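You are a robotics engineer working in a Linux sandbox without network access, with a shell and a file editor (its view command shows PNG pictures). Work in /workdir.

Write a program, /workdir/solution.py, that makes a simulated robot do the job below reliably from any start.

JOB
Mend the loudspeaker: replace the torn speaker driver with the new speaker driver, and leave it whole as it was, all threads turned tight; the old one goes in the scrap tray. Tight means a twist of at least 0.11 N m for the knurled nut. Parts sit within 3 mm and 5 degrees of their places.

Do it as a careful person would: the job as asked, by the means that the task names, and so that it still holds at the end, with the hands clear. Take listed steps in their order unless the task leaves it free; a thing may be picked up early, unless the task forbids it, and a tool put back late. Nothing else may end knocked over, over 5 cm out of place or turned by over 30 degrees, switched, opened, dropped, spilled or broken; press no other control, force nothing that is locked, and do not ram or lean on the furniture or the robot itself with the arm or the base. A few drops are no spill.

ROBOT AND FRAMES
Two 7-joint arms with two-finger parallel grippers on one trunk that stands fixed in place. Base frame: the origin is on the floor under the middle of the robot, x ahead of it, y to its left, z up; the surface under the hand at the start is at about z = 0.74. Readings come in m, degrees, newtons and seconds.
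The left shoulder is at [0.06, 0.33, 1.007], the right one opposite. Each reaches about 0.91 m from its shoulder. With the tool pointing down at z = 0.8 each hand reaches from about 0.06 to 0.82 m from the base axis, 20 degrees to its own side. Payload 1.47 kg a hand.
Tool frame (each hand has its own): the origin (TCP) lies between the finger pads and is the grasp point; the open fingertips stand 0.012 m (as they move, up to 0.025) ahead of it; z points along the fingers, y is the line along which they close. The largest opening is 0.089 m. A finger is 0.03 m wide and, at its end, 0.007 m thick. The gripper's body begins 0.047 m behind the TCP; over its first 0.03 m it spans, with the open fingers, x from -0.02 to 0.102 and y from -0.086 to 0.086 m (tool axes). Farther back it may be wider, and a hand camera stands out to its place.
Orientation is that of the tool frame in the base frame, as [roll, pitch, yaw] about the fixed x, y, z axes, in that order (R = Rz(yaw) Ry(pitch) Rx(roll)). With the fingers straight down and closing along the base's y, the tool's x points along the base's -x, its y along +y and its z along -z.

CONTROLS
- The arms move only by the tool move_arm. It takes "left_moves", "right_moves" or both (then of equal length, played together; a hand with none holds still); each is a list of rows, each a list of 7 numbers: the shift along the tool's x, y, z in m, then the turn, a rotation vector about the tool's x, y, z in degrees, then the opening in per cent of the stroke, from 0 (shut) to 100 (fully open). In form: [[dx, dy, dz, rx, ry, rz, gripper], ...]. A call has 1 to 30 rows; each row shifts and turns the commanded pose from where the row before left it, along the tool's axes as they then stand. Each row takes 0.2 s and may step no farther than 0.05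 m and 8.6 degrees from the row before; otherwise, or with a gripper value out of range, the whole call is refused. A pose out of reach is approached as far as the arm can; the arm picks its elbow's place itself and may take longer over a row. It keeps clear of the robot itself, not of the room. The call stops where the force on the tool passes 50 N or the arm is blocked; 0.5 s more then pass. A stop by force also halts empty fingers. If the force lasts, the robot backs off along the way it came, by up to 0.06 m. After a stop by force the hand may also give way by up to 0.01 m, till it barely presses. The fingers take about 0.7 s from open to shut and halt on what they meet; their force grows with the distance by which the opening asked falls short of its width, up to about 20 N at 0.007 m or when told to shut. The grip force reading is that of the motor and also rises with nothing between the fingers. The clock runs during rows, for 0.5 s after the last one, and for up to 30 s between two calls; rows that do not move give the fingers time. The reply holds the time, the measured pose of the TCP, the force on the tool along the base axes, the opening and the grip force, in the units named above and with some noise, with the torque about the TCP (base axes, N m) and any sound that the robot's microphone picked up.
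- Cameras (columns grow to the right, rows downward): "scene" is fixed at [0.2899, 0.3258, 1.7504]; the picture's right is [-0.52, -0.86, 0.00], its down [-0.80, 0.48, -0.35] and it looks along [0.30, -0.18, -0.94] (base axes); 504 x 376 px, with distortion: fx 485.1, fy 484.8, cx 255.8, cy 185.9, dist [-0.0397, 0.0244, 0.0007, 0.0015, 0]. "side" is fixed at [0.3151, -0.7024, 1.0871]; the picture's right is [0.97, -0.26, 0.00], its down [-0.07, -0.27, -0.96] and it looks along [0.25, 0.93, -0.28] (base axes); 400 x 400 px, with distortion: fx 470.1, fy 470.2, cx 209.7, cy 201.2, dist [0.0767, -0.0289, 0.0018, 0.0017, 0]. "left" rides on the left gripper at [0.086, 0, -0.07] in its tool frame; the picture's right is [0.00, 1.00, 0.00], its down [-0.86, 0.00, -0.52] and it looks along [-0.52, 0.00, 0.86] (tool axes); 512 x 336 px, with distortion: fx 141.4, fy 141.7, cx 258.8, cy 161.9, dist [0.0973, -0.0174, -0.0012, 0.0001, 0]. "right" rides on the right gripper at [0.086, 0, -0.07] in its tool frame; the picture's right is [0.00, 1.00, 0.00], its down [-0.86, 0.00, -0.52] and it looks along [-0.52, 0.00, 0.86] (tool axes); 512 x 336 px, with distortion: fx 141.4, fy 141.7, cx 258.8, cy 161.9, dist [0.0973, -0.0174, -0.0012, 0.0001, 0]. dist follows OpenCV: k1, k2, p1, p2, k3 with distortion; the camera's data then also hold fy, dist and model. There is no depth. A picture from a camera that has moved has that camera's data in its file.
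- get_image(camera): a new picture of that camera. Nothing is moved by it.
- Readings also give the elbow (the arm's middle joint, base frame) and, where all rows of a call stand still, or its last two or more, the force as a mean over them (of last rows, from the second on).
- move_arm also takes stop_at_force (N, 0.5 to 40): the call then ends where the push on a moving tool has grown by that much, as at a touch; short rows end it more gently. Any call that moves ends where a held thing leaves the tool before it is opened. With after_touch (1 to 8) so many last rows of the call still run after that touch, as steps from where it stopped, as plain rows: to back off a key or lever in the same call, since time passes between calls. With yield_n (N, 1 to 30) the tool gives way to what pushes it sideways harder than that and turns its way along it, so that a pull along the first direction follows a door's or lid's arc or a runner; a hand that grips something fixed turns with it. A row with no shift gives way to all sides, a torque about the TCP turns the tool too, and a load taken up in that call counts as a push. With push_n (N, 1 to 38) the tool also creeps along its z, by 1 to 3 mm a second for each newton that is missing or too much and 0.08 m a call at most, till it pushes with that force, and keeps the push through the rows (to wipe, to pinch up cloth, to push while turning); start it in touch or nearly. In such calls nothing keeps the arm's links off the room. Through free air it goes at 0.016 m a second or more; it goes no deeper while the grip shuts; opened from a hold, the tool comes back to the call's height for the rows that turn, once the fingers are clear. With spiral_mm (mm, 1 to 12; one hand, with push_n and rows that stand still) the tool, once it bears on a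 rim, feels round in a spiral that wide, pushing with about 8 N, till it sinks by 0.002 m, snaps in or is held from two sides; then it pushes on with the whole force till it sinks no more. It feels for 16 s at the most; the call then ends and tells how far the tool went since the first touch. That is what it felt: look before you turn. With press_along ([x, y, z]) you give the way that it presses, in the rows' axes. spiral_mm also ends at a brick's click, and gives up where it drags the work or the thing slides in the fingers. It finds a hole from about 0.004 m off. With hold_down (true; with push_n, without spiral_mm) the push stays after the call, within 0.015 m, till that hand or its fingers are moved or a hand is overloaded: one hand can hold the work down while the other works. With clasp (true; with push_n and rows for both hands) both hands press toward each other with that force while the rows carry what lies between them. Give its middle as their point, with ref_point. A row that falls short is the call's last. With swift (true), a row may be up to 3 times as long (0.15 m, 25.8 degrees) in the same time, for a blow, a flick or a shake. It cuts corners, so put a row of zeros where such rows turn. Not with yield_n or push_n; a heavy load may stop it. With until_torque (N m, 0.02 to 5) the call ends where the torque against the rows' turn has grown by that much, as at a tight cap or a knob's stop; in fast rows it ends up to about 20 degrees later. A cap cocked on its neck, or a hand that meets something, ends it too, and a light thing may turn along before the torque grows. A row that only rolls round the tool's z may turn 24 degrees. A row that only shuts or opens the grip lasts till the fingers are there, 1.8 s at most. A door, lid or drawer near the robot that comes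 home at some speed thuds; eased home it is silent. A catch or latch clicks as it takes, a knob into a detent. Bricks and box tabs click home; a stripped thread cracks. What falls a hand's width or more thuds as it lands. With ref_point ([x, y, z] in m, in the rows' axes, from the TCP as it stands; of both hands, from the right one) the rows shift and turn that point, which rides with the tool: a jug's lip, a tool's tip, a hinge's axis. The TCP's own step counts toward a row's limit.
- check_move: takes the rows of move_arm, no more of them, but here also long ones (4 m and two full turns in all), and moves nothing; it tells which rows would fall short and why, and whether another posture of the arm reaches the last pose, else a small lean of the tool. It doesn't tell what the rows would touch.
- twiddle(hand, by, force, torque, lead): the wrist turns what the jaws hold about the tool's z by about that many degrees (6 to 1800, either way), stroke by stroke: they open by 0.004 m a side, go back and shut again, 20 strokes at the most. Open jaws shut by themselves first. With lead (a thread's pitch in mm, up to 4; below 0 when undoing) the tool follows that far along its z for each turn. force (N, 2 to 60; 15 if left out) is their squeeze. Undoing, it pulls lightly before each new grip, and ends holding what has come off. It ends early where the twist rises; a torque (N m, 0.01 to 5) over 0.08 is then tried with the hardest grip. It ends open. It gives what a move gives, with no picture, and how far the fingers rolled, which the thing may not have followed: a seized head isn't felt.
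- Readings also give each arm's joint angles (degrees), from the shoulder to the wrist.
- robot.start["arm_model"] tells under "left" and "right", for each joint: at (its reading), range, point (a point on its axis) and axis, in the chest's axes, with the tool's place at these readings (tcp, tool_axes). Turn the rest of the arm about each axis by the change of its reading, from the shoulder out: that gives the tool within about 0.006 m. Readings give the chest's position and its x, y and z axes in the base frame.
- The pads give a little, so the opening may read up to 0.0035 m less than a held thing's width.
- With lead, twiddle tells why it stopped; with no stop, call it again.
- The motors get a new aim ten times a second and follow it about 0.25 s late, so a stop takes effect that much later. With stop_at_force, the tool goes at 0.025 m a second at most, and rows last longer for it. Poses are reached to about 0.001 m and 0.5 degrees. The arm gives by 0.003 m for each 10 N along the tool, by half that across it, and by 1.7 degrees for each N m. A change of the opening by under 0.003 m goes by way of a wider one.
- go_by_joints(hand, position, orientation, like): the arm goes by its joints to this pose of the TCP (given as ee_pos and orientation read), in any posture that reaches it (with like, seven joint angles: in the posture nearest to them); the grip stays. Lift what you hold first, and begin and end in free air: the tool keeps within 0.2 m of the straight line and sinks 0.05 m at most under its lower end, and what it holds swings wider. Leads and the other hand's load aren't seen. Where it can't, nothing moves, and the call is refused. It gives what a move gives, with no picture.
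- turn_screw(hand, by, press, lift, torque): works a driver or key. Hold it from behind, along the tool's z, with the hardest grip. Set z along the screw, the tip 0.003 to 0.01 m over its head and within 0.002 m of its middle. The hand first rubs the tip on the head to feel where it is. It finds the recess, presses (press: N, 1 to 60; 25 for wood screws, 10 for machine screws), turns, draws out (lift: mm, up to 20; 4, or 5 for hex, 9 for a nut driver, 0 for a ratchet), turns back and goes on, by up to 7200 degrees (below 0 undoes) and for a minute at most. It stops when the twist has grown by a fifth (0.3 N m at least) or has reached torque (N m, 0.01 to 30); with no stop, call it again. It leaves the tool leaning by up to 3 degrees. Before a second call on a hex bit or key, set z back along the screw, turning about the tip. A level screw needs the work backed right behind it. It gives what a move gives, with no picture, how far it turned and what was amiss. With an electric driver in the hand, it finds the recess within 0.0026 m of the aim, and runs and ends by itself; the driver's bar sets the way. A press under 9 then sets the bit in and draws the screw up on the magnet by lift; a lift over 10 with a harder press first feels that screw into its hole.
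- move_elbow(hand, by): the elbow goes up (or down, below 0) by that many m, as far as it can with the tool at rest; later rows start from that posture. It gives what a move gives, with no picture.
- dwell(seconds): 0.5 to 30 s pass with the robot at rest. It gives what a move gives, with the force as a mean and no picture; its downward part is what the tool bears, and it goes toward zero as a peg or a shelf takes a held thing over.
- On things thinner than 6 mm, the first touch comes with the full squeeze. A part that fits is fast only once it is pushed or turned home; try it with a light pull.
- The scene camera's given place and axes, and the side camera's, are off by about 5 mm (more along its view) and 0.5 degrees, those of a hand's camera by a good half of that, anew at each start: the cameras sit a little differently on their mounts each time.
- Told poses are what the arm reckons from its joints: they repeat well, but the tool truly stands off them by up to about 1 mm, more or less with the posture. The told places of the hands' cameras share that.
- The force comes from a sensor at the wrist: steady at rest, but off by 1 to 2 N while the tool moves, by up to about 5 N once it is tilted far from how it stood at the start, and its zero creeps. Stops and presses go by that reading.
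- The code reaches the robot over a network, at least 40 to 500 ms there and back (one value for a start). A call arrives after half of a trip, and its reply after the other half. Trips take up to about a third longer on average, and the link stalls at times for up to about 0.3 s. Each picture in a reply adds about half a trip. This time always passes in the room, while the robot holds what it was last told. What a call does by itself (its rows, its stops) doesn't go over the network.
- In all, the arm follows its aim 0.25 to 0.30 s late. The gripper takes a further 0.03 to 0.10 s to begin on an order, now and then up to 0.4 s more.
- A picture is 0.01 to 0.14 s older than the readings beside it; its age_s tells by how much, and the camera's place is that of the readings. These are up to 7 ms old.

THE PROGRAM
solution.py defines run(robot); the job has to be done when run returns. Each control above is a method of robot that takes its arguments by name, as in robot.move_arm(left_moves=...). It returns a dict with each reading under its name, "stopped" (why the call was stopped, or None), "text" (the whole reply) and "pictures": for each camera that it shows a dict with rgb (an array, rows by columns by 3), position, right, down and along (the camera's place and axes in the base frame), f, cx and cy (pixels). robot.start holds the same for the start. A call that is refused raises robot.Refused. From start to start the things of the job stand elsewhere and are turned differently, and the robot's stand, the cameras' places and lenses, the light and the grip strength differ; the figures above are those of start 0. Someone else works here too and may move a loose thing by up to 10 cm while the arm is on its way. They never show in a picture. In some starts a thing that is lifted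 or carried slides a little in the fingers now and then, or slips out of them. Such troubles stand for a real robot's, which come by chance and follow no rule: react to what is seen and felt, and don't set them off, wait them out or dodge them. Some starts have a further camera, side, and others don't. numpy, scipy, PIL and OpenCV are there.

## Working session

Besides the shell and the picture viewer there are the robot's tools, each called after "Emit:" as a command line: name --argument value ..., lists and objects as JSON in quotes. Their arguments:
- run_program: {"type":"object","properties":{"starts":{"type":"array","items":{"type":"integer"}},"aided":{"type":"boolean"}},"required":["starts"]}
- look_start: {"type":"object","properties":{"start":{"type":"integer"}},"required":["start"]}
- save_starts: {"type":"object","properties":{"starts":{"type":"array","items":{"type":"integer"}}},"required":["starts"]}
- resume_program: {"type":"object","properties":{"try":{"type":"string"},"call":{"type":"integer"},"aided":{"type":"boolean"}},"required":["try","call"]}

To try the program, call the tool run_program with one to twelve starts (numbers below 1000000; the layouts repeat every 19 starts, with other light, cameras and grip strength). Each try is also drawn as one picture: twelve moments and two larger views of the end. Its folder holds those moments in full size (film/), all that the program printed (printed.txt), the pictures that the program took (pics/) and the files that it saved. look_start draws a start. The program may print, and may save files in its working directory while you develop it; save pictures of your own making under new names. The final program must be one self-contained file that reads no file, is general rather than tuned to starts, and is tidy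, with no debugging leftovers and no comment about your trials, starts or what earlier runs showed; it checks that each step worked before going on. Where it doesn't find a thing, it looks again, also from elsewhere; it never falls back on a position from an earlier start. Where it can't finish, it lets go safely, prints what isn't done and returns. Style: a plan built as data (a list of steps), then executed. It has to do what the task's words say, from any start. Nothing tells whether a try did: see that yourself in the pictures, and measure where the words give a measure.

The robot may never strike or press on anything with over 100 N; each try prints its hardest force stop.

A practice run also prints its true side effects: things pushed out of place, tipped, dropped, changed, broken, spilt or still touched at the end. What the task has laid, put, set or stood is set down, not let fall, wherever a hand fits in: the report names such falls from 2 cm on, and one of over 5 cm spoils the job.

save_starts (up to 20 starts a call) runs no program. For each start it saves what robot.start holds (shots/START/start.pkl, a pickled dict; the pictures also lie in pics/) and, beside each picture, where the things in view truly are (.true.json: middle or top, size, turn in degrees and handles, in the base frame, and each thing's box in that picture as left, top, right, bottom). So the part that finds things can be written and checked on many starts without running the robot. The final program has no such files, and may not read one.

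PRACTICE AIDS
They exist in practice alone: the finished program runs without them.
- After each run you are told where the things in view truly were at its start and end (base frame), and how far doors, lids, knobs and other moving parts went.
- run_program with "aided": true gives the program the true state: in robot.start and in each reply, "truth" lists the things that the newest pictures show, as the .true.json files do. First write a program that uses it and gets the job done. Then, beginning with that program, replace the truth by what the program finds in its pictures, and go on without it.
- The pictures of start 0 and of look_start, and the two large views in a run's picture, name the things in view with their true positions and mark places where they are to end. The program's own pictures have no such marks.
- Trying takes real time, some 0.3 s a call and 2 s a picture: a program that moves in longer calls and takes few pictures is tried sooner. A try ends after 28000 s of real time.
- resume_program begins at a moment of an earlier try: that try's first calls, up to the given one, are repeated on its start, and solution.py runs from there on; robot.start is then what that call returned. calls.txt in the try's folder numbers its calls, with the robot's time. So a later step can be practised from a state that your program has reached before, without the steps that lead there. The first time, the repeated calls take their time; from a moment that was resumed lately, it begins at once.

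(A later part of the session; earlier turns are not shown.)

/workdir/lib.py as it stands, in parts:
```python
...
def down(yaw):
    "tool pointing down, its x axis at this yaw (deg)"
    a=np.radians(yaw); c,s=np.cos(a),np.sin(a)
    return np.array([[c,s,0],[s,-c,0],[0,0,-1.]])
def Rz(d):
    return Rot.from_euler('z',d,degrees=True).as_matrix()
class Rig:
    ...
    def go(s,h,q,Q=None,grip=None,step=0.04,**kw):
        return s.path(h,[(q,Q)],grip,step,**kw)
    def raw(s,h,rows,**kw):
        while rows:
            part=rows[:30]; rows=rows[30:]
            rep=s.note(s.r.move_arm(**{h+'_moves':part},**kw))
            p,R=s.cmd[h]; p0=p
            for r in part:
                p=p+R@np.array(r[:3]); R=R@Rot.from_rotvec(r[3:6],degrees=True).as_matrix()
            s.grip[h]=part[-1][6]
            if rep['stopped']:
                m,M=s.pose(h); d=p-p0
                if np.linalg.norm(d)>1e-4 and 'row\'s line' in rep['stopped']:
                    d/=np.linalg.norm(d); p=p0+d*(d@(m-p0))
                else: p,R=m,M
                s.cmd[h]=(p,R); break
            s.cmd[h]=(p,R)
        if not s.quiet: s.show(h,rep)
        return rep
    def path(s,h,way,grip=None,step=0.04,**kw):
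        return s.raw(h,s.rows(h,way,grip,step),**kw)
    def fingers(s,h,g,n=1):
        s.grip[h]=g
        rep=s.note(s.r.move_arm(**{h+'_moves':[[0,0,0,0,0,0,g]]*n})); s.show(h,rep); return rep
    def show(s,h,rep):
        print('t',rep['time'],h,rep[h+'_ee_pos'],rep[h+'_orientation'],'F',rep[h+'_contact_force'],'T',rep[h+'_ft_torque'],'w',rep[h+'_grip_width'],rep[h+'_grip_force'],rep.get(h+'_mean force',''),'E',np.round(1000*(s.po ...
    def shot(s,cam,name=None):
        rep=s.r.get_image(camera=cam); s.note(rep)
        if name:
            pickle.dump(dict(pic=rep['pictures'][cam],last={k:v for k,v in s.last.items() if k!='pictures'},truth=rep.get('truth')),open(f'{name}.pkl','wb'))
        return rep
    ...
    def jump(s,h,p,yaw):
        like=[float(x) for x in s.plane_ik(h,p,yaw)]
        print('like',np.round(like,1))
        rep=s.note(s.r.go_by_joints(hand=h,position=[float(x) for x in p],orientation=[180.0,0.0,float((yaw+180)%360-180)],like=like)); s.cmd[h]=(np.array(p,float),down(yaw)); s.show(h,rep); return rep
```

View /workdir/my/a.png

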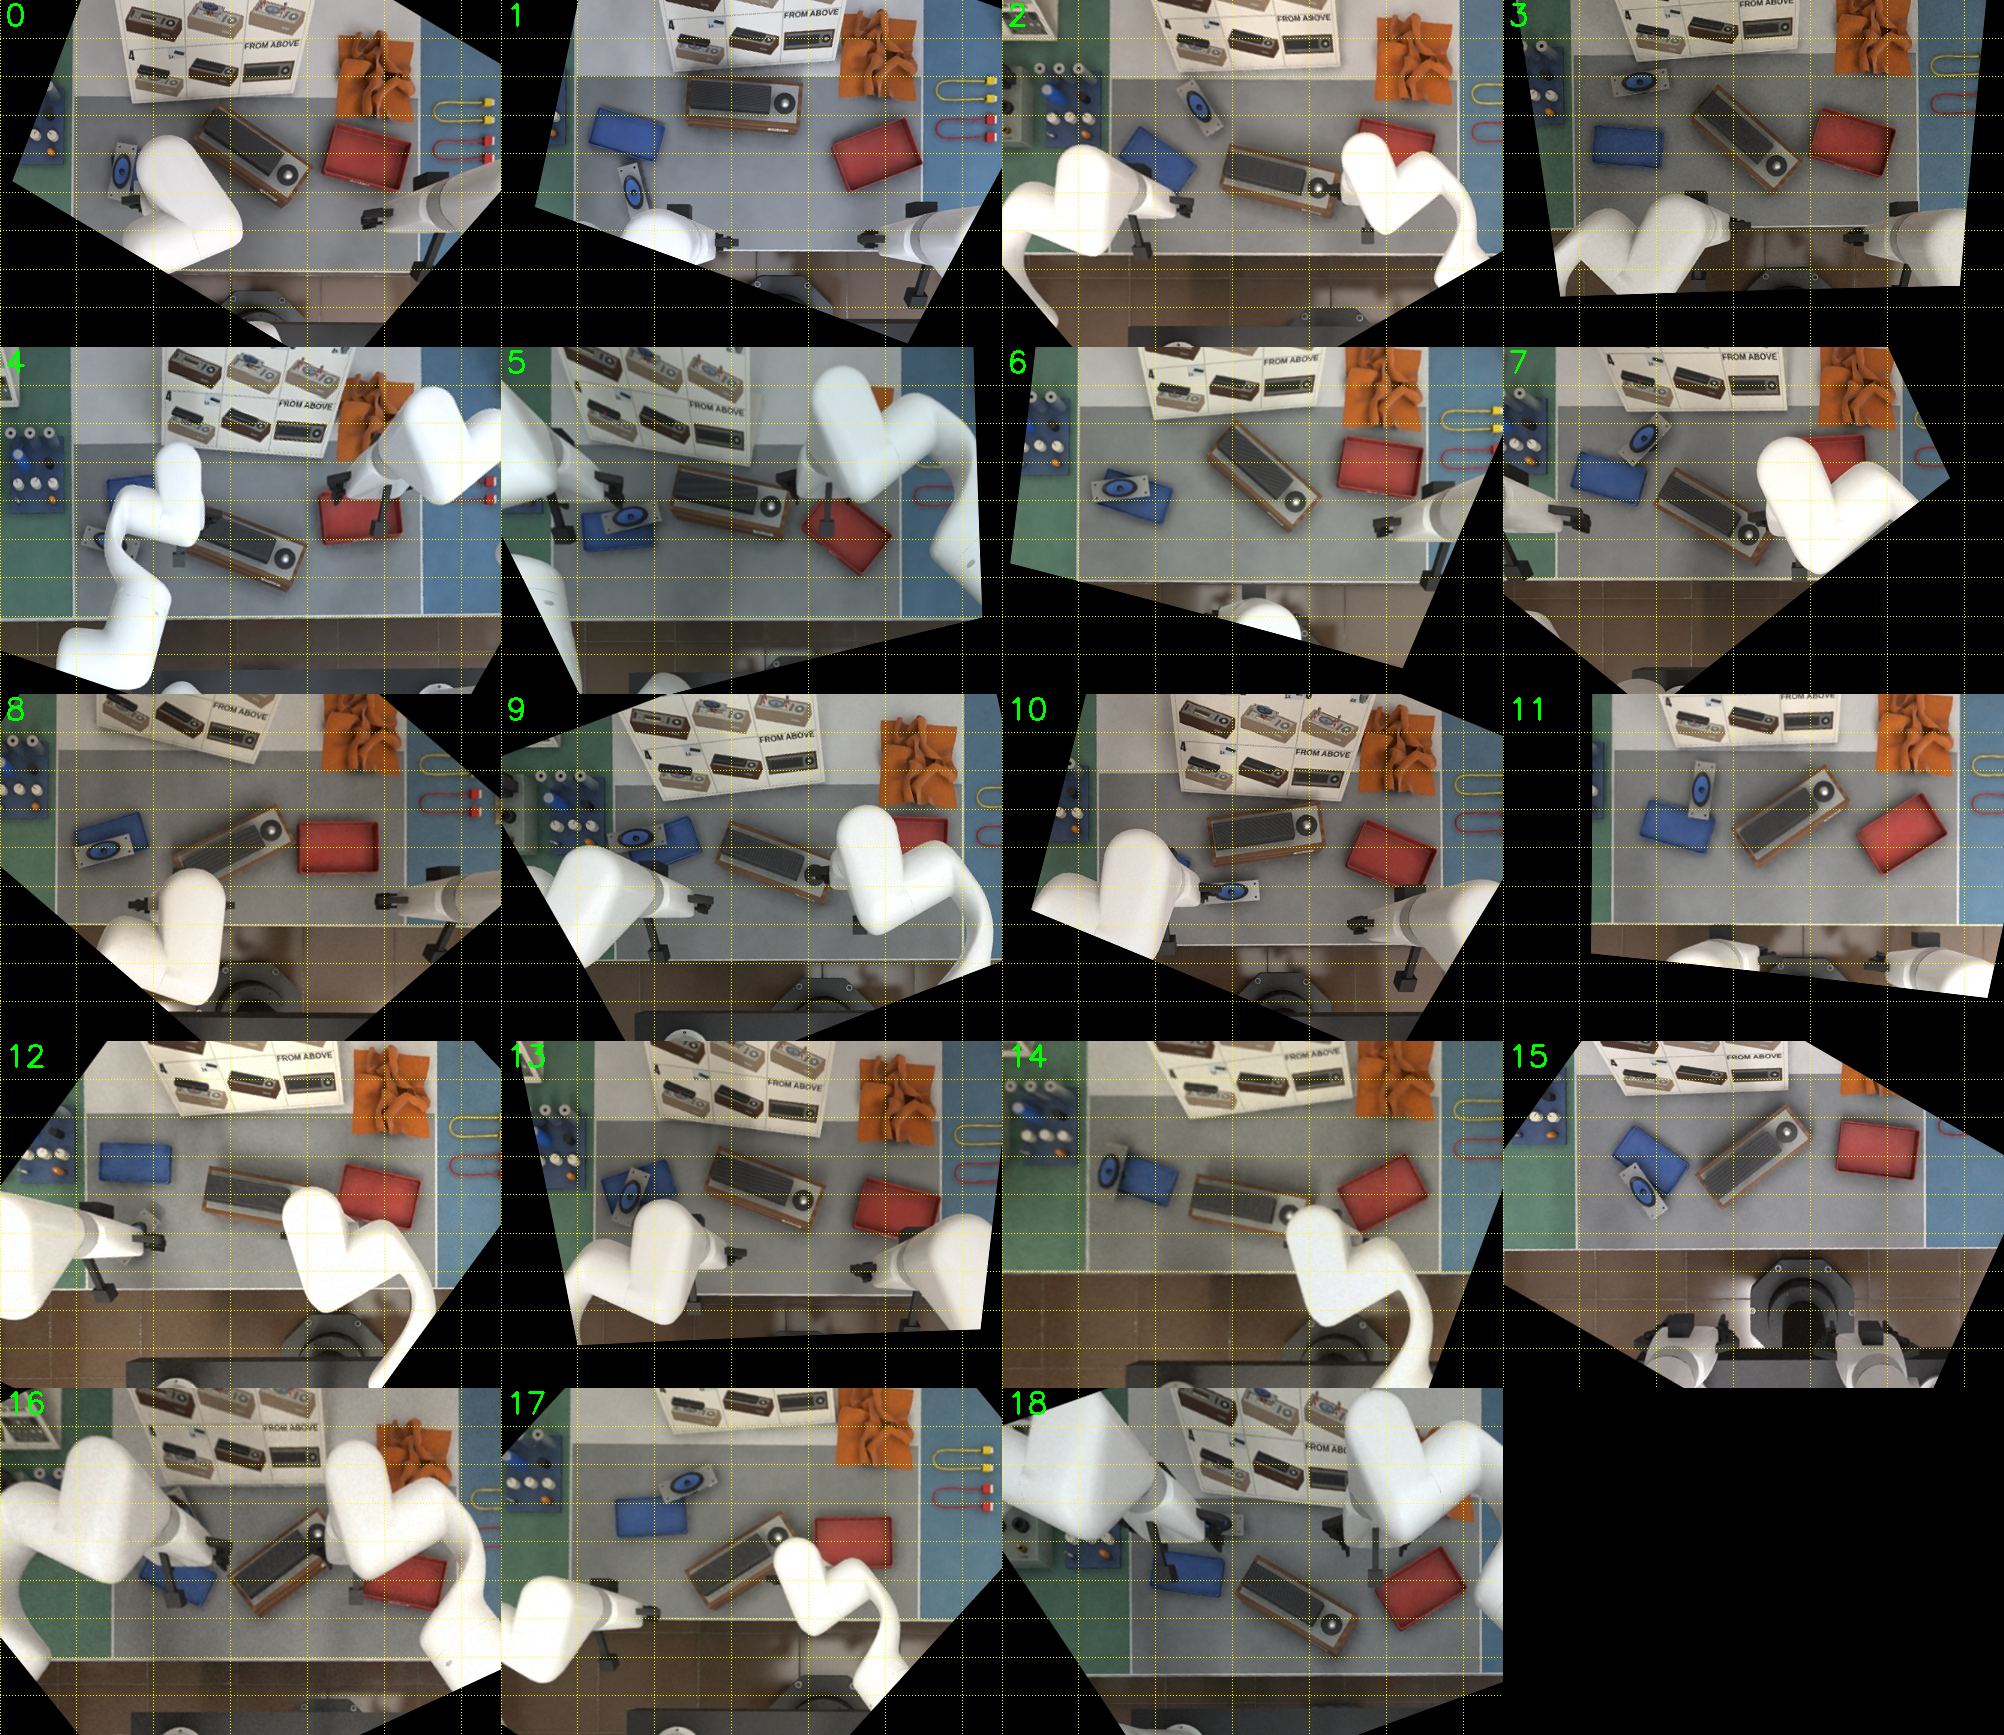

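```bash
cd /workdir; python3 - <<'E'
s=open('lib.py').read()
s=s.replace("(rep['stopped'] or '')[:200]","(rep['stopped'] or '')[:90]").replace("('left_','right_','chest','time')","('left_','right_','chest','time','left joints','right joints','stopped in')")
s+='''    def things(s,key):
        return [(t['centre'],t['yaw'],t['tilt']) for t in s.last.get('truth',[]) if key in t['name']]
    def yaw(s,h):
        R=s.cmd[h][1]; return np.degrees(np.arctan2(R[1,0],R[0,0]))
    def roll(s,deg,g,per=24):
        "rows that turn the yaw by deg"
        n=int(np.ceil(abs(deg)/per-1e-6)); return [[0,0,0,0,0,-deg/n,g]]*n if n else []
def still(g,n=1): return [[0,0,0,0,0,0,g]]*n
'''
open('lib.py','w').write(s)
E
cat > solution.py <<'E'
import sys,time; sys.path.insert(0,'/workdir')
from lib import *
def run(robot):
    g=Rig(robot); h='left'
    gr=g.truth['speaker grille']; c=np.array(gr['centre']); yaw=gr['yaw']; Q=down(yaw)
    g.jump(h,[0.45,0.3,1.03],-90)
    g.go(h,[c[0],c[1],0.87],Q,grip=85)
    g.go(h,[c[0],c[1],0.843],Q)
    g.fingers(h,0)
    g.path(h,[([c[0],c[1],0.88],Q),([0.40,0.4,0.88],down(-90)),([0.40,0.4,0.775],None)])
    g.go(h,[0.40,0.4,0.75],None,step=0.005,stop_at_force=3)
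    g.fingers(h,85)
    g.go(h,[0.40,0.4,0.88])
    O=25
    for k,(a,b) in enumerate([(1,1),(1,-1),(-1,1),(-1,-1)]):
        n=c+Rz(yaw)@np.array([a*0.062,b*0.017,0])
        az=np.degrees(np.arctan2(n[1]-0.33,n[0]-0.06))
        g.go(h,[n[0],n[1],0.88],down(az-144),grip=O)
        g.go(h,[n[0],n[1],0.854],step=0.005,stop_at_force=5)
        for i in range(12):
            g.raw(h,still(0,2))
            if i==0: g.raw(h,g.roll(48,0,6)+g.roll(240,0)+still(0,2))
            else: g.raw(h,g.roll(288,0)+still(0,2))
            print(g.things('nut'))
            if i>=5:
                rep=g.raw(h,[[0,0,-0.002,0,0,0,0]]+still(0,3))
                if rep['left_mean force'][2]>-1.5: break
                g.raw(h,[[0,0,0.002,0,0,0,0]])
            g.raw(h,still(O)+[[0,0,-0.00056,0,0,0,O]]+g.roll(-288,O))
        g.shot(h)
        p=g.cmd[h][0]
        g.go(h,[p[0],p[1],0.875])
        g.raw(h,g.roll(-90-g.yaw(h),0))
        g.shot(h)
        s=[0.40,0.20-0.05*k]
        g.path(h,[([s[0],s[1],0.875],None),([s[0],s[1],0.785],None)])
        g.go(h,[s[0],s[1],0.76],step=0.003,stop_at_force=2)
        g.shot(h)
        g.fingers(h,O); g.shot(h)
        g.go(h,[s[0],s[1],0.88]); print(g.things('nut'))
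    g.shot(h)
    g.go(h,[c[0],c[1],0.87],Q,grip=70); g.shot(h)
    g.go(h,[c[0],c[1],0.845],Q)
    g.go(h,[c[0],c[1],0.83],Q,step=0.003,stop_at_force=3)
    g.shot(h)
E
```

```text
(no output)
```

Emit:
run_program --starts '[0]' --aided true

```text
start 0: the program ran to its end; ended at 383 s after 174 calls; force stops 0; side effects: none; picture: runs/007_start0/film.png
truly, at the start (base frame, m): loudspeaker cabinet middle [0.588, 0.153, 0.783], turned -124.0 degrees; new speaker driver middle [0.548, 0.477, 0.765], turned 170.0 degrees; speaker grille middle [0.606, 0.18, 0.828], turned -124.0 degrees; speaker scrap top [0.593, -0.145, 0.744], turned -104.0 degrees; spares tray middle [0.562, 0.416, 0.747], turned -80.0 degrees; scrap tray middle [0.593, -0.145, 0.754], turned -104.0 degrees
truly, at the end (base frame, m): loudspeaker cabinet middle [0.588, 0.154, 0.783], turned -124.0 degrees; new speaker driver middle [0.548, 0.477, 0.765], turned 170.0 degrees; knurled nut middle [0.421, 0.079, 0.746], turned -176.0 degrees; knurled nut middle [0.401, 0.1, 0.748], turned 98.0 degrees; knurled nut middle [0.401, 0.149, 0.748], turned 144.0 degrees; knurled nut middle [0.401, 0.199, 0.748], turned 132.0 degrees; speaker grille middle [0.401, 0.399, 0.753], turned -90.0 degrees; torn speaker driver middle [0.606, 0.18, 0.806], turned -124.0 degrees; speaker scrap top [0.593, -0.145, 0.744], turned -104.0 degrees; loudspeaker leaflet middle [0.846, 0.255, 0.873], turned -86.0 degrees; spares tray middle [0.562, 0.416, 0.747], turned -80.0 degrees; scrap tray middle [0.593, -0.145, 0.754], turned -104.0 degrees; screen cloth middle [0.809, -0.172, 0.753], its own corners [[0.691, -0.276, 0.741], [0.902, -0.276, 0.741], [0.919, -0.079, 0.744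], [0.701, -0.074, 0.742]], 43% lying open
, -2.5] T [-0.02, -0.03, 0.0] w 0.0135 20.0 [0.26, 0.08, -2.22] E [-0.1 -0.2 -1.3]  []
t 354.3 left [0.6265, 0.2407, 0.8581] [-179.9, 0.0, 134.8] F [-0.9, 0.1, 0.0] T [-0.02, -0.02, 0.01] w 0.0135 20.0  E [-0.1 -0.2  0.7]  []
t 358.0 left [0.6274, 0.2415, 0.8584] [-180.0, -0.2, -153.1] F [-0.5, 0.5, 0.1] T [-0.07, -0.06, -0.02] w 0.0219 0.0  E [0.8 0.6 0.5]  []
t 359.3 left [0.6272, 0.2413, 0.8583] [180.0, -0.2, -153.0] F [-1.1, 1.1, 0.0] T [0.01, -0.05, -0.02] w 0.0135 20.1 [-0.75, 0.69, 0.08] E [0.6 0.4 0.4]  []
t 362.8 left [0.6269, 0.2408, 0.8589] [-180.0, 0.0, 135.0] F [-0.7, -0.2, 2.2] T [-0.02, -0.05, -0.01] w 0.0135 19.9 [-1.28, -0.52, 1.96] E [ 0.3 -0.1  1. ]  []
[([0.401, 0.1, 0.748], 98.0, 0), ([0.401, 0.149, 0.748], 144.0, 0), ([0.401, 0.199, 0.748], 132.0, 0)]
t 364.3 left [0.627, 0.2406, 0.8596] [180.0, 0.0, 134.9] F [-0.6, 0.0, -0.3] T [0.01, -0.07, -0.02] w 0.0135 20.0 [-0.4, -0.01, -0.35] E [ 0.4 -0.3 -0.3]  []
t 365.6 left [0.6265, 0.2402, 0.8752] [180.0, 0.0, 134.9] F [-0.5, -0.1, -0.5] T [0.01, -0.07, -0.02] w 0.0135 19.8  E [-0.1 -0.7  0.2]  []
t 368.4 left [0.6266, 0.2411, 0.8756] [-179.9, 0.1, -89.8] F [0.2, 0.0, -0.3] T [0.0, 0.02, -0.02] w 0.0135 19.8  E [0.  0.2 0.6]  []
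t 371.0 left [0.4183, 0.0659, 0.8756] [180.0, -0.1, -90.2] F [-0.3, 0.0, -0.4] T [0.01, -0.03, -0.02] w 0.0135 20.1  E [18.3 15.9 90.6]  ['left hand out of reach, approached as far as the arm can: row 8 (row 8: the arm would meet the other arm; short by 0.025 m and 0.0 degrees)']
t 373.5 left [0.4189, 0.0668, 0.8505] [180.0, -0.1, -90.2] F [-0.4, 0.1, -0.3] T [-0.01, -0.04, -0.01] w 0.0135 20.3  E [18.9 16.8 90.5]  []
t 374.9 left [0.4188, 0.0667, 0.8507] [180.0, -0.1, -90.2] F [-0.4, 0.2, -0.2] T [-0.02, -0.05, -0.01] w 0.0216 0.1 [-0.34, 0.15, -0.25] E [18.8 16.7 90.7]  []
t 377.1 left [0.4184, 0.0664, 0.9711] [-179.8, -0.2, -90.2] F [-0.7, -0.1, 0.0] T [0.02, -0.1, -0.01] w 0.0216 0.1  E [18.4 16.4 91.1]  []
[([0.421, 0.079, 0.746], -176.0, 90), ([0.401, 0.1, 0.748], 98.0, 0), ([0.401, 0.149, 0.748], 144.0, 0), ([0.401, 0.199, 0.748], 132.0, 0)]
t 379.6 left [0.6253, 0.1955, 0.9599] [-179.9, -0.1, -124.4] F [-0.6, -0.2, 0.0] T [0.02, -0.09, -0.02] w 0.0615 0.0  E [19.3 15.5 89.9]  []
t 380.8 left [0.6252, 0.1968, 0.9355] [-179.8, -0.1, -124.1] F [-0.1, 0.6, -0.5] T [-0.06, -0.01, -0.02] w 0.0615 0.0  E [19.2 16.8 90.5]  []
t 382.5 left [0.6251, 0.1959, 0.92] [-179.8, -0.1, -124.2] F [-0.3, 0.2, -0.2] T [-0.03, -0.04, -0.01] w 0.0615 0.1  E [19.1 15.9 90. ]  []
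```

```bash
cd /workdir; cut -c1-200 runs/007_start0/printed.txt | sed -n 8,62p; tail -3 runs/007_start0/calls.txt
```

```text
t 18.5 left [0.4004, 0.4001, 0.7681] [179.8, 0.1, -90.0] F [0.1, 0.4, -0.2] T [-0.06, 0.0, -0.01] w 0.0753 0.0 [-0.02, 0.33, -0.24] E [0.4 0.1 0. ]  []
t 19.8 left [0.3992, 0.4003, 0.8797] [-180.0, 0.1, -90.0] F [0.1, 0.1, -0.3] T [-0.01, 0.04, -0.01] w 0.0753 0.0  E [-0.8  0.3 -0.3]  []
t 22.5 left [0.5858, 0.1189, 0.88] [179.8, -0.1, -165.8] F [0.5, 0.4, 0.1] T [-0.05, 0.07, 0.0] w 0.0228 0.1  E [ 0.4 -0.2 -0. ]  []
t 24.4 left [0.5853, 0.1185, 0.8546] [-180.0, 0.0, -165.7] F [0.2, 0.3, -0.1] T [-0.04, 0.03, 0.0] w 0.0228 0.1  E [-0.1 -0.6  0.6]  []
t 25.7 left [0.5852, 0.1187, 0.8545] [-180.0, 0.0, -165.7] F [-0.3, 1.1, 0.0] T [-0.04, 0.02, 0.0] w 0.0141 19.3 [-0.14, 0.66, -0.03] E [-0.2 -0.4  0.5]  []
t 30.5 left [0.585, 0.1185, 0.8549] [-180.0, 0.3, 122.0] F [0.2, 0.5, -0.3] T [-0.02, 0.03, 0.01] w 0.0129 19.7 [0.1, 0.18, -0.27] E [-0.4 -0.6  0.9]  []
[]
t 34.2 left [0.5853, 0.119, 0.8549] [179.9, 0.0, -166.0] F [0.1, 0.0, -0.2] T [0.0, 0.01, 0.01] w 0.0225 0.0  E [-0.1 -0.1  0.3]  []
t 35.5 left [0.5852, 0.1187, 0.8547] [180.0, 0.0, -166.0] F [0.3, -0.3, -0.3] T [-0.03, -0.01, -0.01] w 0.0141 20.5 [0.21, -0.08, -0.35] E [-0.2 -0.4  0.1]  []
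t 39.0 left [0.5848, 0.1187, 0.8551] [-179.8, 0.1, 122.2] F [-1.0, 0.1, -0.1] T [-0.06, -0.03, 0.01] w 0.0141 19.5 [-0.95, 0.09, -0.14] E [-0.6 -0.4  0.5]  []
[]
t 42.8 left [0.5853, 0.1191, 0.8549] [179.8, 0.0, -166.1] F [0.2, 0.1, -0.2] T [-0.02, 0.02, 0.0] w 0.0219 0.0  E [-0.1  0.  -0.2]  []
t 44.1 left [0.5851, 0.1188, 0.8553] [179.9, 0.1, -166.1] F [-0.4, 0.8, -0.1] T [0.0, -0.01, -0.01] w 0.0135 20.1 [-0.26, 0.51, -0.07] E [-0.3 -0.3  0.2]  []
t 47.6 left [0.5848, 0.1187, 0.8557] [-179.9, 0.0, 122.3] F [-0.5, 0.0, -0.2] T [-0.02, 0.01, 0.0] w 0.0135 19.7 [-0.73, -0.18, -0.31] E [-0.6 -0.4  0.6]  []
[]
t 51.4 left [0.5853, 0.1186, 0.856] [180.0, 0.0, -166.3] F [0.4, -0.1, 0.0] T [0.01, 0.06, -0.01] w 0.0225 0.0  E [-0.1 -0.5  0.3]  []
t 52.7 left [0.5856, 0.1191, 0.8555] [-180.0, 0.0, -166.1] F [0.0, 0.6, 0.0] T [-0.04, 0.0, 0.0] w 0.0135 19.6 [0.01, 0.41, -0.01] E [ 0.2  0.  -0.2]  []
t 56.2 left [0.5849, 0.1187, 0.8562] [180.0, 0.1, 122.0] F [-0.4, 0.0, -0.4] T [-0.04, 0.02, -0.01] w 0.0129 20.2 [-0.41, 0.12, -0.19] E [-0.5 -0.4  0.5]  []
[]
t 59.9 left [0.5853, 0.119, 0.8565] [-180.0, 0.1, -166.2] F [0.1, 0.2, 0.1] T [-0.04, 0.01, 0.0] w 0.0225 0.1  E [-0.1 -0.1  0.3]  []
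t 61.2 left [0.5851, 0.119, 0.8564] [-180.0, 0.0, -166.0] F [-0.8, 1.3, 0.1] T [0.04, -0.04, -0.02] w 0.0141 20.1 [-0.49, 0.92, 0.06] E [-0.3 -0.1  0.2]  []
t 64.7 left [0.5848, 0.1187, 0.8569] [-179.9, 0.2, 121.9] F [-0.3, -0.2, 0.1] T [0.0, -0.01, 0.01] w 0.0141 19.9 [-0.67, -0.28, 0.07] E [-0.6 -0.4  0.7]  []
[]
t 68.4 left [0.585, 0.1187, 0.8569] [-180.0, 0.1, -166.1] F [0.1, 0.1, -0.4] T [-0.02, 0.01, -0.01] w 0.0219 0.2  E [-0.4 -0.4  0.1]  []
t 69.7 left [0.5853, 0.119, 0.8574] [-179.9, 0.1, -165.8] F [0.3, -0.5, -0.2] T [-0.01, 0.02, -0.01] w 0.0135 19.8 [0.25, -0.19, -0.34] E [-0.1 -0.1  0.6]  []
t 73.3 left [0.5849, 0.1185, 0.8579] [179.8, 0.0, 122.0] F [-0.6, 0.4, 2.1] T [-0.06, 0.02, -0.01] w 0.0132 19.1 [-1.01, 0.42, 1.78] E [-0.5 -0.6  1.1]  []
[]
t 74.8 left [0.5849, 0.1185, 0.8579] [179.8, 0.0, 121.9] F [0.7, 0.3, -2.5] T [-0.06, -0.01, -0.02] w 0.0132 19.9 [0.91, 0.09, -1.94] E [-0.5 -0.6 -0.9]  []
t 75.7 left [0.5849, 0.1185, 0.8579] [179.8, 0.0, 121.9] F [-1.5, 0.8, 1.5] T [-0.01, 0.01, -0.02] w 0.0132 19.8  E [-0.5 -0.6  1.1]  []
t 79.4 left [0.5853, 0.1185, 0.858] [179.9, 0.1, -165.9] F [-0.1, -0.2, 0.0] T [0.04, -0.01, 0.0] w 0.0225 0.0  E [-0.1 -0.6  0.6]  []
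t 80.7 left [0.5851, 0.1188, 0.8579] [179.9, 0.1, -165.9] F [-0.2, 0.0, -0.2] T [0.04, -0.02, 0.0] w 0.0141 19.3 [-0.26, 0.34, -0.06] E [-0.3 -0.3  0.5]  []
t 84.2 left [0.584, 0.1197, 0.8584] [-179.9, 0.1, 122.5] F [-4.4, 1.8, 2.1] T [0.06, 0.06, 0.0] w 0.0132 19.7 [-4.38, 1.93, 2.24] E [-1.4  0.6  1. ]  []
[]
t 85.8 left [0.5841, 0.1196, 0.8584] [-179.8, 0.0, 122.3] F [-2.7, 1.4, -1.6] T [0.03, 0.05, 0.01] w 0.0132 20.2 [-2.49, 1.34, -1.58] E [-1.3  0.5 -1. ]  []
t 86.7 left [0.5841, 0.1196, 0.8584] [-179.8, 0.0, 122.3] F [-3.6, 1.7, 0.3] T [0.02, 0.08, 0.0] w 0.0132 20.6  E [-1.3  0.5  1. ]  []
t 90.4 left [0.5849, 0.1184, 0.8585] [-179.9, 0.0, -166.0] F [0.2, -0.1, 0.1] T [0.02, 0.03, 0.0] w 0.0225 0.0  E [-0.5 -0.7  0.6]  []
t 91.7 left [0.5854, 0.1189, 0.8584] [-180.0, 0.1, -165.9] F [0.3, -0.4, 0.1] T [-0.01, 0.02, -0.01] w 0.0141 19.9 [0.17, -0.12, -0.05] E [-0.  -0.2  0.5]  []
t 95.3 left [0.5851, 0.1186, 0.8588] [180.0, 0.3, 122.1] F [-0.2, 0.0, -0.2] T [-0.04, -0.01, 0.0] w 0.0141 19.9 [-0.26, -0.08, 0.0] E [-0.3 -0.5  0.9]  []
[]
t 96.8 left [0.5852, 0.1187, 0.8609] [-180.0, 0.3, 122.0] F [-0.1, 0.0, -0.2] T [0.0, -0.01, -0.01] w 0.0141 19.6 [-0.12, 0.1, -0.28] E [-0.2 -0.4  1. ]  []
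t 98.0 left [0.585, 0.1187, 0.8757] [-179.9, 0.1, 122.1] F [-0.3, 0.3, -0.2] T [-0.05, -0.03, 0.0] w 0.0141 20.6  E [-0.4 -0.4  0.7]  []
t 100.6 left [0.5851, 0.1188, 0.8753] [179.9, 0.0, -90.1] F [0.1, 0.1, -0.4] T [-0.02, 0.02, 0.01] w 0.0141 20.1  E [-0.3 -0.3  0.3]  []
t 103.4 left [0.3995, 0.2, 0.7856] [179.9, 0.0, -89.9] F [-0.2, 0.3, -0.4] T [-0.05, -0.03, 0.0] w 0.0141 20.1  E [-0.5 -0.   0.6]  []
t 105.1 left [0.3998, 0.1998, 0.7766] [179.9, 0.0, -89.9] F [-0.1, -0.1, -0.2] T [0.0, -0.01, 0.01] w 0.0141 19.7  E [-0.2 -0.2 -0. ] stopped in row 5 (left hand): the force on the tool changed by as 
t 106.6 left [0.3999, 0.1998, 0.7766] [179.9, 0.0, -89.9] F [-0.2, 0.1, -0.1] T [-0.01, -0.03, 0.01] w 0.0219 0.0 [-0.17, 0.03, -0.04] E [-0.1 -0.2 -0. ]  []
t 108.2 left [0.3999, 0.2001, 0.88] [-179.9, -0.1, -89.9] F [-0.4, 0.2, -0.5] T [-0.02, -0.05, 0.0] w 0.0219 0.0  E [-0.1  0.1 -0. ]  []
[([0.401, 0.199, 0.748], 132.0, 0)]
t 111.0 left [0.5574, 0.1381, 0.8799] [-179.7, -0.1, -165.3] F [0.0, -0.2, 0.0] T [0.01, -0.02, 0.0] w 0.0219 0.1  E [ 0.2 -0.  -0.1]  []
t 112.9 left [0.5574, 0.138, 0.8539] [-179.7, 0.0, -165.1] F [0.0, -0.4, 0.1] T [0.06, 0.0, 0.0] w 0.0219 0.0  E [ 0.2 -0.1 -0.1]  []
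t 114.2 left [0.557, 0.1382, 0.8541] [-179.7, 0.0, -165.1] F [-0.2, 0.5, 0.0] T [-0.02, 0.02, 0.0] w 0.0141 20.2 [-0.15, 0.34, 0.08] E [-0.2  0.1  0.1]  []
t 118.9 left [0.5568, 0.1377, 0.8546] [-179.8, 0.3, 122.7] F [-1.3, -1.8, -0.2] T [-0.06, 0.05, 0.02] w 0.0129 19.7 [-1.31, -1.21, -0.18] E [-0.4 -0.4  0.6]  []
[([0.401, 0.199, 0.748], 132.0, 0)]
t 122.7 left [0.557, 0.1379, 0.8549] [-180.0, -0.1, -165.3] F [0.0, 0.1, -0.1] T [-0.04, 0.02, 0.01] w 0.0225 0.0  E [-0.2 -0.2  0.3]  []
t 124.0 left [0.5574, 0.1383, 0.8549] [-180.0, -0.1, -165.2] F [-0.3, 0.3, -0.1] T [-0.02, 0.01, 0.0] w 0.0141 20.1 [-0.21, 0.17, -0.05] E [0.2 0.2 0.3]  []
t 127.5 left [0.5566, 0.1374, 0.8553] [179.9, 0.1, 122.9] F [-2.2, -1.1, 2.6] T [-0.05, 0.05, -0.01] w 0.0141 20.0 [-1.84, -0.55, 2.27] E [-0.6 -0.7  0.7]  []
172 380.8 s move_arm
173 382.5 s move_arm
174 382.7 s get_image
```

```bash
cd /workdir; ls runs/007_start0/pics/*left.png | tr '\n' ' '; grep -n get_image runs/007_start0/calls.txt | tr '\n' ' '; python3 - <<'E'
from PIL import Image
import glob
fs=sorted(glob.glob('runs/007_start0/pics/*left.png'))[1:]
M=Image.new('RGB',(4*480,3*480))
for k,f in enumerate(fs[:12]): M.paste(Image.open(f).crop((210,130,310,230)).resize((480,480),Image.BICUBIC),((k%4)*480,(k//4)*480))
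M.save('my/a.png')
E
```

```text
runs/007_start0/pics/000_left.png runs/007_start0/pics/054_left.png runs/007_start0/pics/057_left.png runs/007_start0/pics/061_left.png runs/007_start0/pics/063_left.png runs/007_start0/pics/104_left.png runs/007_start0/pics/107_left.png runs/007_start0/pics/110_left.png runs/007_start0/pics/113_left.png runs/007_start0/pics/150_left.png runs/007_start0/pics/154_left.png runs/007_start0/pics/157_left.png runs/007_start0/pics/159_left.png runs/007_start0/pics/195_left.png runs/007_start0/pics/198_left.png runs/007_start0/pics/202_left.png runs/007_start0/pics/204_left.png runs/007_start0/pics/206_left.png runs/007_start0/pics/208_left.png runs/007_start0/pics/211_left.png 39:39 97.0 s get_image 42:42 100.8 s get_image 45:45 105.3 s get_image 47:47 106.8 s get_image 79:79 186.9 s get_image 82:82 190.7 s get_image 85:85 194.9 s get_image 87:87 196.3 s get_image 119:119 275.2 s get_image 122:122 279.2 s get_image 125:125 284.1 s get_image 127:127 285.5 s get_image 159:159 364.5 s get_image 162:162 368.6 s get_image 165:165 373.7 s get_image 167:167 375.1 s get_image 169:169 377.3 s get_image 171:171 379.8 s get_image 174:174 382.7 s get_image 
```

View /workdir/my/a.png

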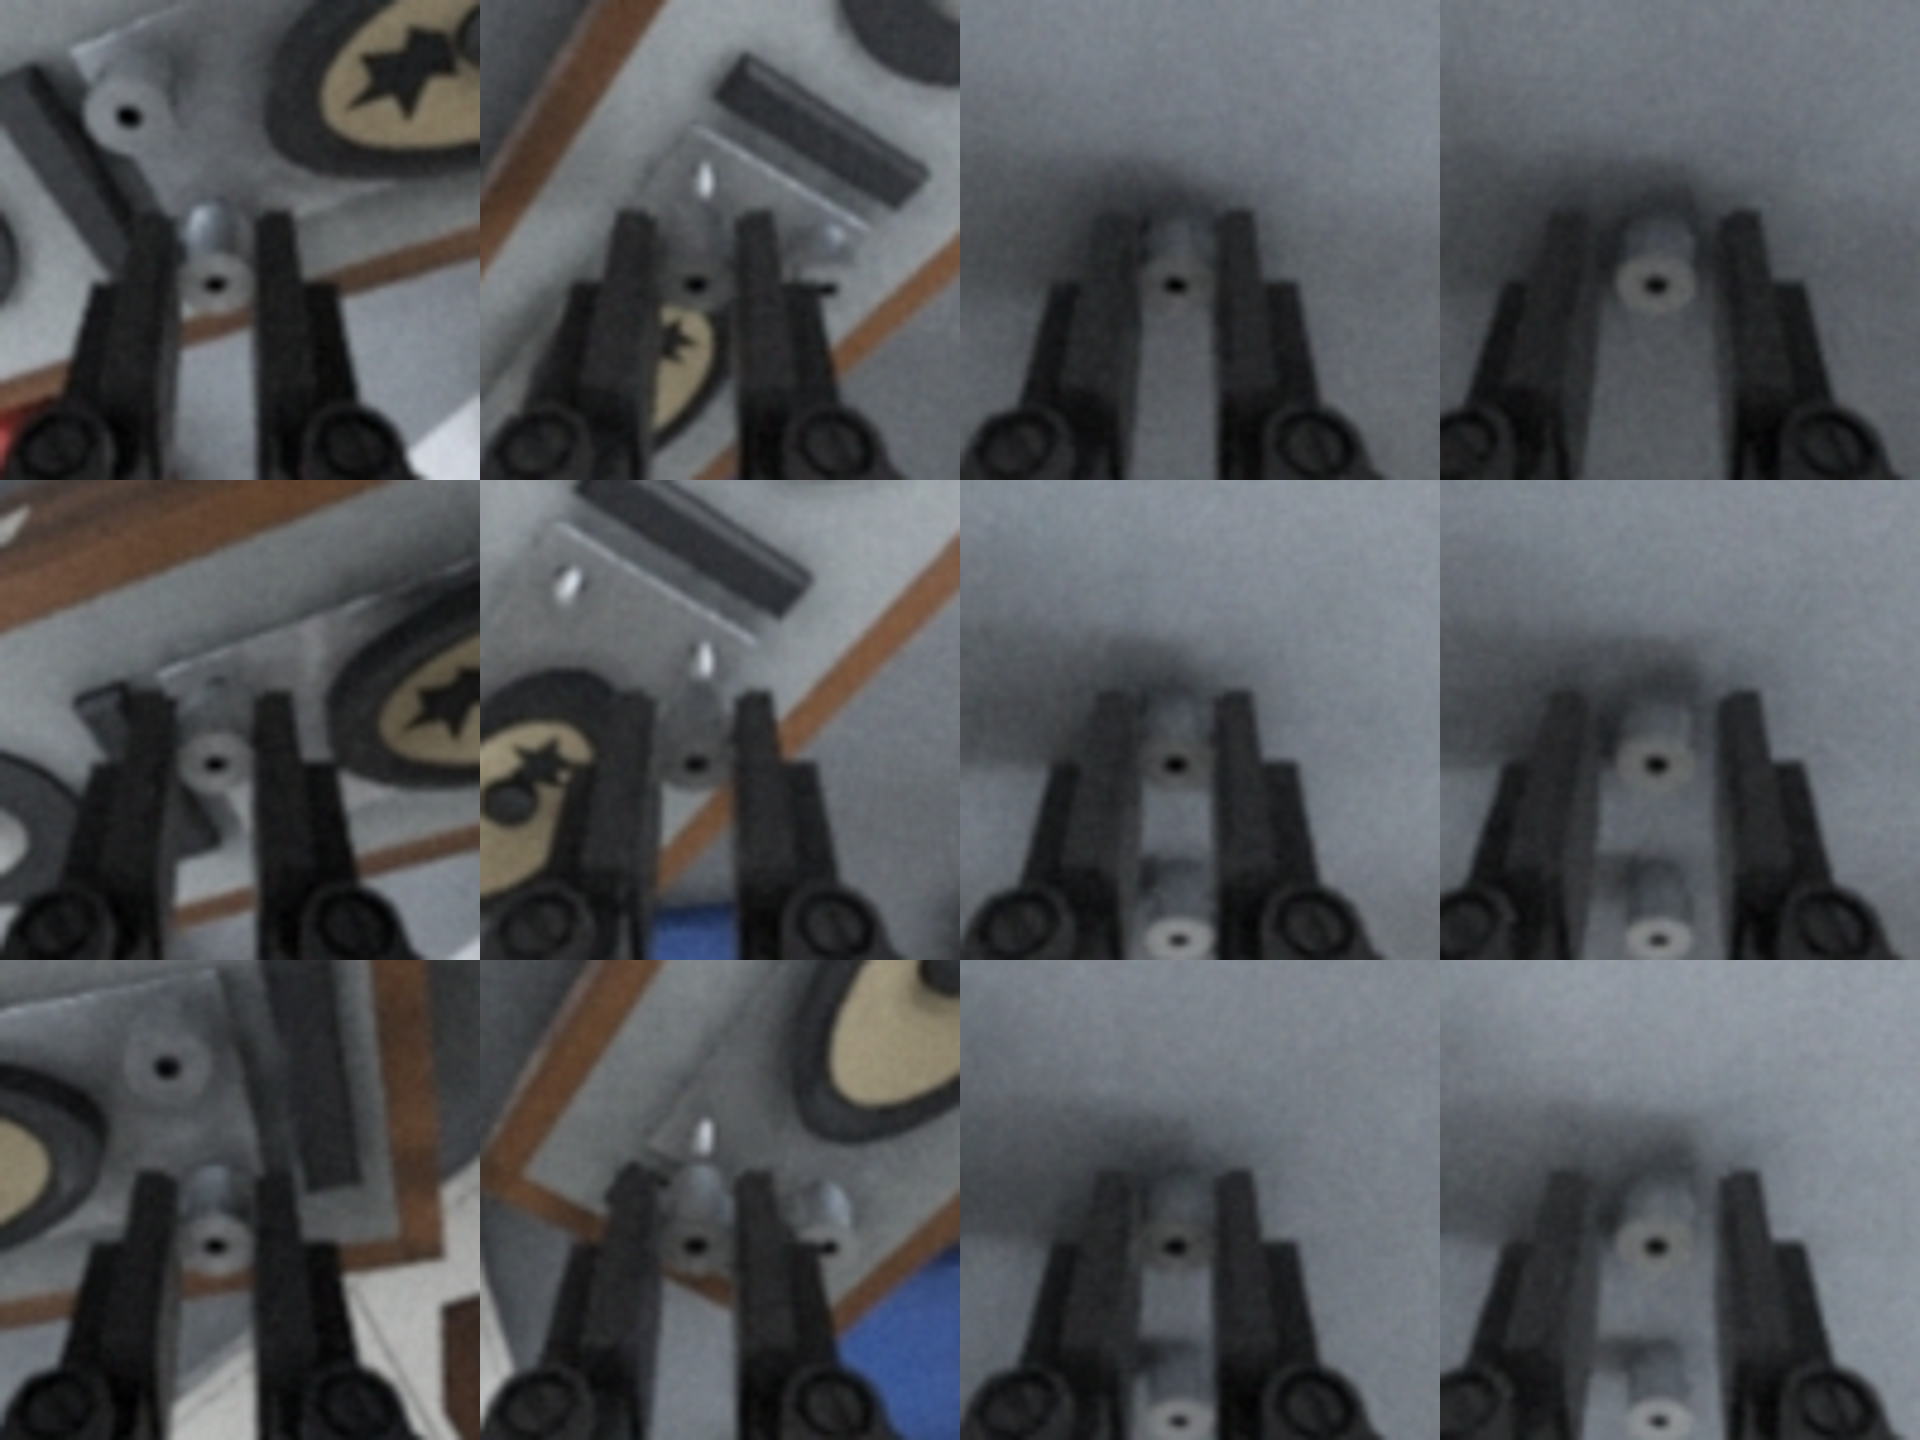

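```bash
cd /workdir; python3 - <<'E'
s=open('lib.py').read()
s=s.replace("""            if rep['stopped']:
                m,M""","""            if rep['stopped'] or 'out of reach' in rep['text']:
                m,M""").replace("in rep['stopped']:\n                    d/=","in (rep['stopped'] or ''):\n                    d/=")
open('lib.py','w').write(s)
E
cat > solution.py <<'E'
import sys,time; sys.path.insert(0,'/workdir')
from lib import *
def run(robot):
    g=Rig(robot); h='left'
    c=np.array([0.606,0.1803,0]); yaw=-124; Q=down(yaw)
    g.jump('right',[0.35,-0.45,1.05],90)
    g.jump(h,[0.45,0.2,0.95],-90)
    g.go(h,[0.42,0.12,0.84],down(-90),grip=40); g.shot(h)
    g.go(h,[0.42,0.08,0.80],down(-90)); g.shot(h)
    g.go(h,[0.42,0.08,0.90],down(-90))
    g.go(h,[c[0],c[1],0.90],Q,grip=68); g.shot(h)
    g.go(h,[c[0],c[1],0.845],Q)
    g.go(h,[c[0],c[1],0.83],Q,step=0.003,stop_at_force=3)
    z=g.cmd[h][0][2]
    g.go(h,[c[0],c[1],z+0.002])
    g.fingers(h,0,2); g.shot(h)
    for dz in (0.004,0.008,0.014,0.025,0.05):
        g.go(h,[c[0],c[1],z+dz],step=0.004); g.raw(h,still(0,2))
    g.shot(h); g.shot('side'); print(g.things('torn'))
    g.go(h,[c[0],c[1],z+0.02])
    for dx,dy,da in [(0,0,0),(1,0,0),(2,0,0),(3,0,0),(0,1,0),(0,2,0),(0,3,0),(0,0,1),(0,0,2)]:
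        p=c+Rz(yaw)@np.array([dx,dy,0])/1000
        print('offset',dx,dy,da)
        g.quiet=True
        g.go(h,[p[0],p[1],z+0.018],down(yaw+da))
        g.quiet=False
        g.go(h,[p[0],p[1],z-0.003],step=0.002,stop_at_force=3)
        g.shot(h); print(g.things('torn'),g.things('cabinet'))
        g.quiet=True
        g.go(h,[p[0],p[1],z+0.018],step=0.004)
    g.quiet=False
    g.go(h,[c[0],c[1],z+0.05],Q)
    g.go(h,[0.42,0.29,z+0.05],down(-90))
    g.go(h,[0.42,0.29,0.80])
    g.go(h,[0.42,0.29,0.77],step=0.003,stop_at_force=3)
    g.shot('side')
    g.fingers(h,80); g.go(h,[0.42,0.29,0.9]); g.shot(h)
    g.go(h,[c[0],c[1],0.90],Q,grip=100); g.shot(h); g.shot('side')
    g.go(h,[c[0],c[1],0.85],Q,grip=100); g.shot(h)
E
```

```text
(no output)
```

Emit:
resume_program --try "007_start0" --call 169 --aided true

```text
start 0: the program ran to its end; ended at 461 s after 76 calls; force stops 0; side effects: none; picture: runs/008_start0/film.png
truly, at the start (base frame, m): loudspeaker cabinet middle [0.588, 0.153, 0.783], turned -124.0 degrees; new speaker driver middle [0.548, 0.477, 0.765], turned 170.0 degrees; speaker grille middle [0.606, 0.18, 0.828], turned -124.0 degrees; speaker scrap top [0.593, -0.145, 0.744], turned -104.0 degrees; spares tray middle [0.562, 0.416, 0.747], turned -80.0 degrees; scrap tray middle [0.593, -0.145, 0.754], turned -104.0 degrees
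truly, at the end (base frame, m): loudspeaker cabinet middle [0.588, 0.154, 0.783], turned -124.0 degrees; new speaker driver middle [0.548, 0.477, 0.765], turned 170.0 degrees; knurled nut middle [0.421, 0.079, 0.746], turned -176.0 degrees; knurled nut middle [0.401, 0.1, 0.748], turned 98.0 degrees; knurled nut middle [0.401, 0.149, 0.748], turned 144.0 degrees; knurled nut middle [0.401, 0.199, 0.748], turned 132.0 degrees; speaker grille middle [0.4, 0.402, 0.753], turned -90.0 degrees; torn speaker driver middle [0.421, 0.282, 0.774], turned -90.0 degrees; speaker scrap top [0.593, -0.145, 0.744], turned -104.0 degrees; loudspeaker leaflet middle [0.846, 0.255, 0.873], turned -86.0 degrees; spares tray middle [0.562, 0.416, 0.747], turned -80.0 degrees; scrap tray middle [0.593, -0.145, 0.754], turned -104.0 degrees; red plug middle [0.597, -0.468, 0.745], turned -85.0 degrees; red loom middle [0.62, -0.386, 0.743]; screen cloth middle [0.809, -0.172, 0.753], its own corners [[0.691, -0.276, 0.741], [0.902, -0.276, 0.741], [0.919, -0.079, 0.744], [0.701, -0.074, 0.742]], 43% lying open; red plug middle [0.643, -0.468, 0.745], turned -95.0 degrees
offset 0 2 0
t 433.4 left [0.6082, 0.1793, 0.8497] [180.0, 0.2, -124.1] F [-0.3, -0.3, -0.3] T [0.06, -0.04, 0.0] w 0.0519 19.9  E [0.5 0.1 0. ] stopped in row 4 (left hand): the force on the tool changed by as much as was asked; the c []
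[([0.608, 0.179, 0.819], -124.0, 0)] [([0.588, 0.154, 0.783], -124.0, 0)]
offset 0 3 0
t 437.1 left [0.6082, 0.1788, 0.8496] [180.0, 0.1, -124.1] F [-1.0, 0.1, -0.6] T [0.05, -0.06, -0.04] w 0.0519 19.5  E [-0.3  0.2  0. ] stopped in row 4 (left hand): the force on the tool changed by as much as was asked; the c []
[([0.608, 0.178, 0.819], -124.0, 0)] [([0.588, 0.154, 0.783], -124.0, 0)]
offset 0 0 1
t 440.9 left [0.6057, 0.1801, 0.8487] [179.8, 0.1, -123.2] F [-0.6, 0.1, -2.2] T [-0.04, -0.04, -0.12] w 0.0519 20.3  E [-0.3 -0.2  0. ] stopped in row 5 (left hand): the force on the tool changed by as much as was asked; the c []
[([0.606, 0.18, 0.818], -123.0, 0)] [([0.588, 0.154, 0.783], -124.0, 0)]
offset 0 0 2
t 444.9 left [0.6066, 0.1804, 0.8493] [179.9, 0.0, -122.1] F [-0.2, 0.3, -0.3] T [-0.12, -0.04, -0.03] w 0.0519 19.6  E [0.6 0.1 0. ] stopped in row 5 (left hand): the force on the tool changed by as much as was asked; the c []
[([0.607, 0.179, 0.818], -122.0, 0)] [([0.588, 0.154, 0.783], -124.0, 0)]
t 447.4 left [0.6061, 0.1802, 0.8852] [-179.8, 0.1, -124.2] F [-0.1, 0.1, -1.2] T [-0.02, -0.02, -0.01] w 0.0519 19.9  E [ 0.1 -0.1 -0.2]  []
t 450.1 left [0.4204, 0.2897, 0.8854] [-179.9, 0.1, -90.0] F [-0.3, -0.1, -1.7] T [0.02, -0.04, -0.01] w 0.0519 20.1  E [ 0.4 -0.3 -0. ]  []
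t 451.4 left [0.4207, 0.2886, 0.8006] [-179.9, 0.1, -90.2] F [-0.2, -1.4, 0.6] T [-0.03, -0.16, -0.04] w 0.0519 20.0  E [ 0.7 -1.4  0.6]  []
t 452.5 left [0.4204, 0.2897, 0.8008] [-179.9, 0.1, -90.0] F [-0.3, 0.1, -1.7] T [-0.01, -0.04, -0.01] w 0.0519 19.6  E [ 0.4 -0.3  0. ] stopped in row 2 (left hand): the force on the tool changed by as much as was asked; the c []
t 454.3 left [0.4208, 0.2895, 0.8006] [-179.8, 0.1, -90.0] F [-0.3, -0.1, -0.5] T [0.01, -0.04, -0.01] w 0.0717 0.1 [-0.17, -0.06, -0.63] E [ 0.8 -0.5 -0.2]  []
t 455.6 left [0.4206, 0.2894, 0.9001] [-179.7, 0.0, -90.0] F [-0.6, 0.0, -0.3] T [0.0, -0.07, -0.02] w 0.0717 0.0  E [ 0.6 -0.6  0.1]  []
t 458.6 left [0.6061, 0.1804, 0.8998] [-179.9, -0.3, -124.0] F [-0.2, 0.3, -0.5] T [-0.05, -0.01, -0.01] w 0.0885 0.1  E [ 0.1  0.1 -0.2]  []
t 460.5 left [0.6058, 0.1806, 0.8502] [-179.9, -0.3, -124.1] F [-0.6, 0.1, -0.4] T [-0.02, -0.07, -0.02] w 0.0885 0.1  E [-0.2  0.3  0.2]  []
```

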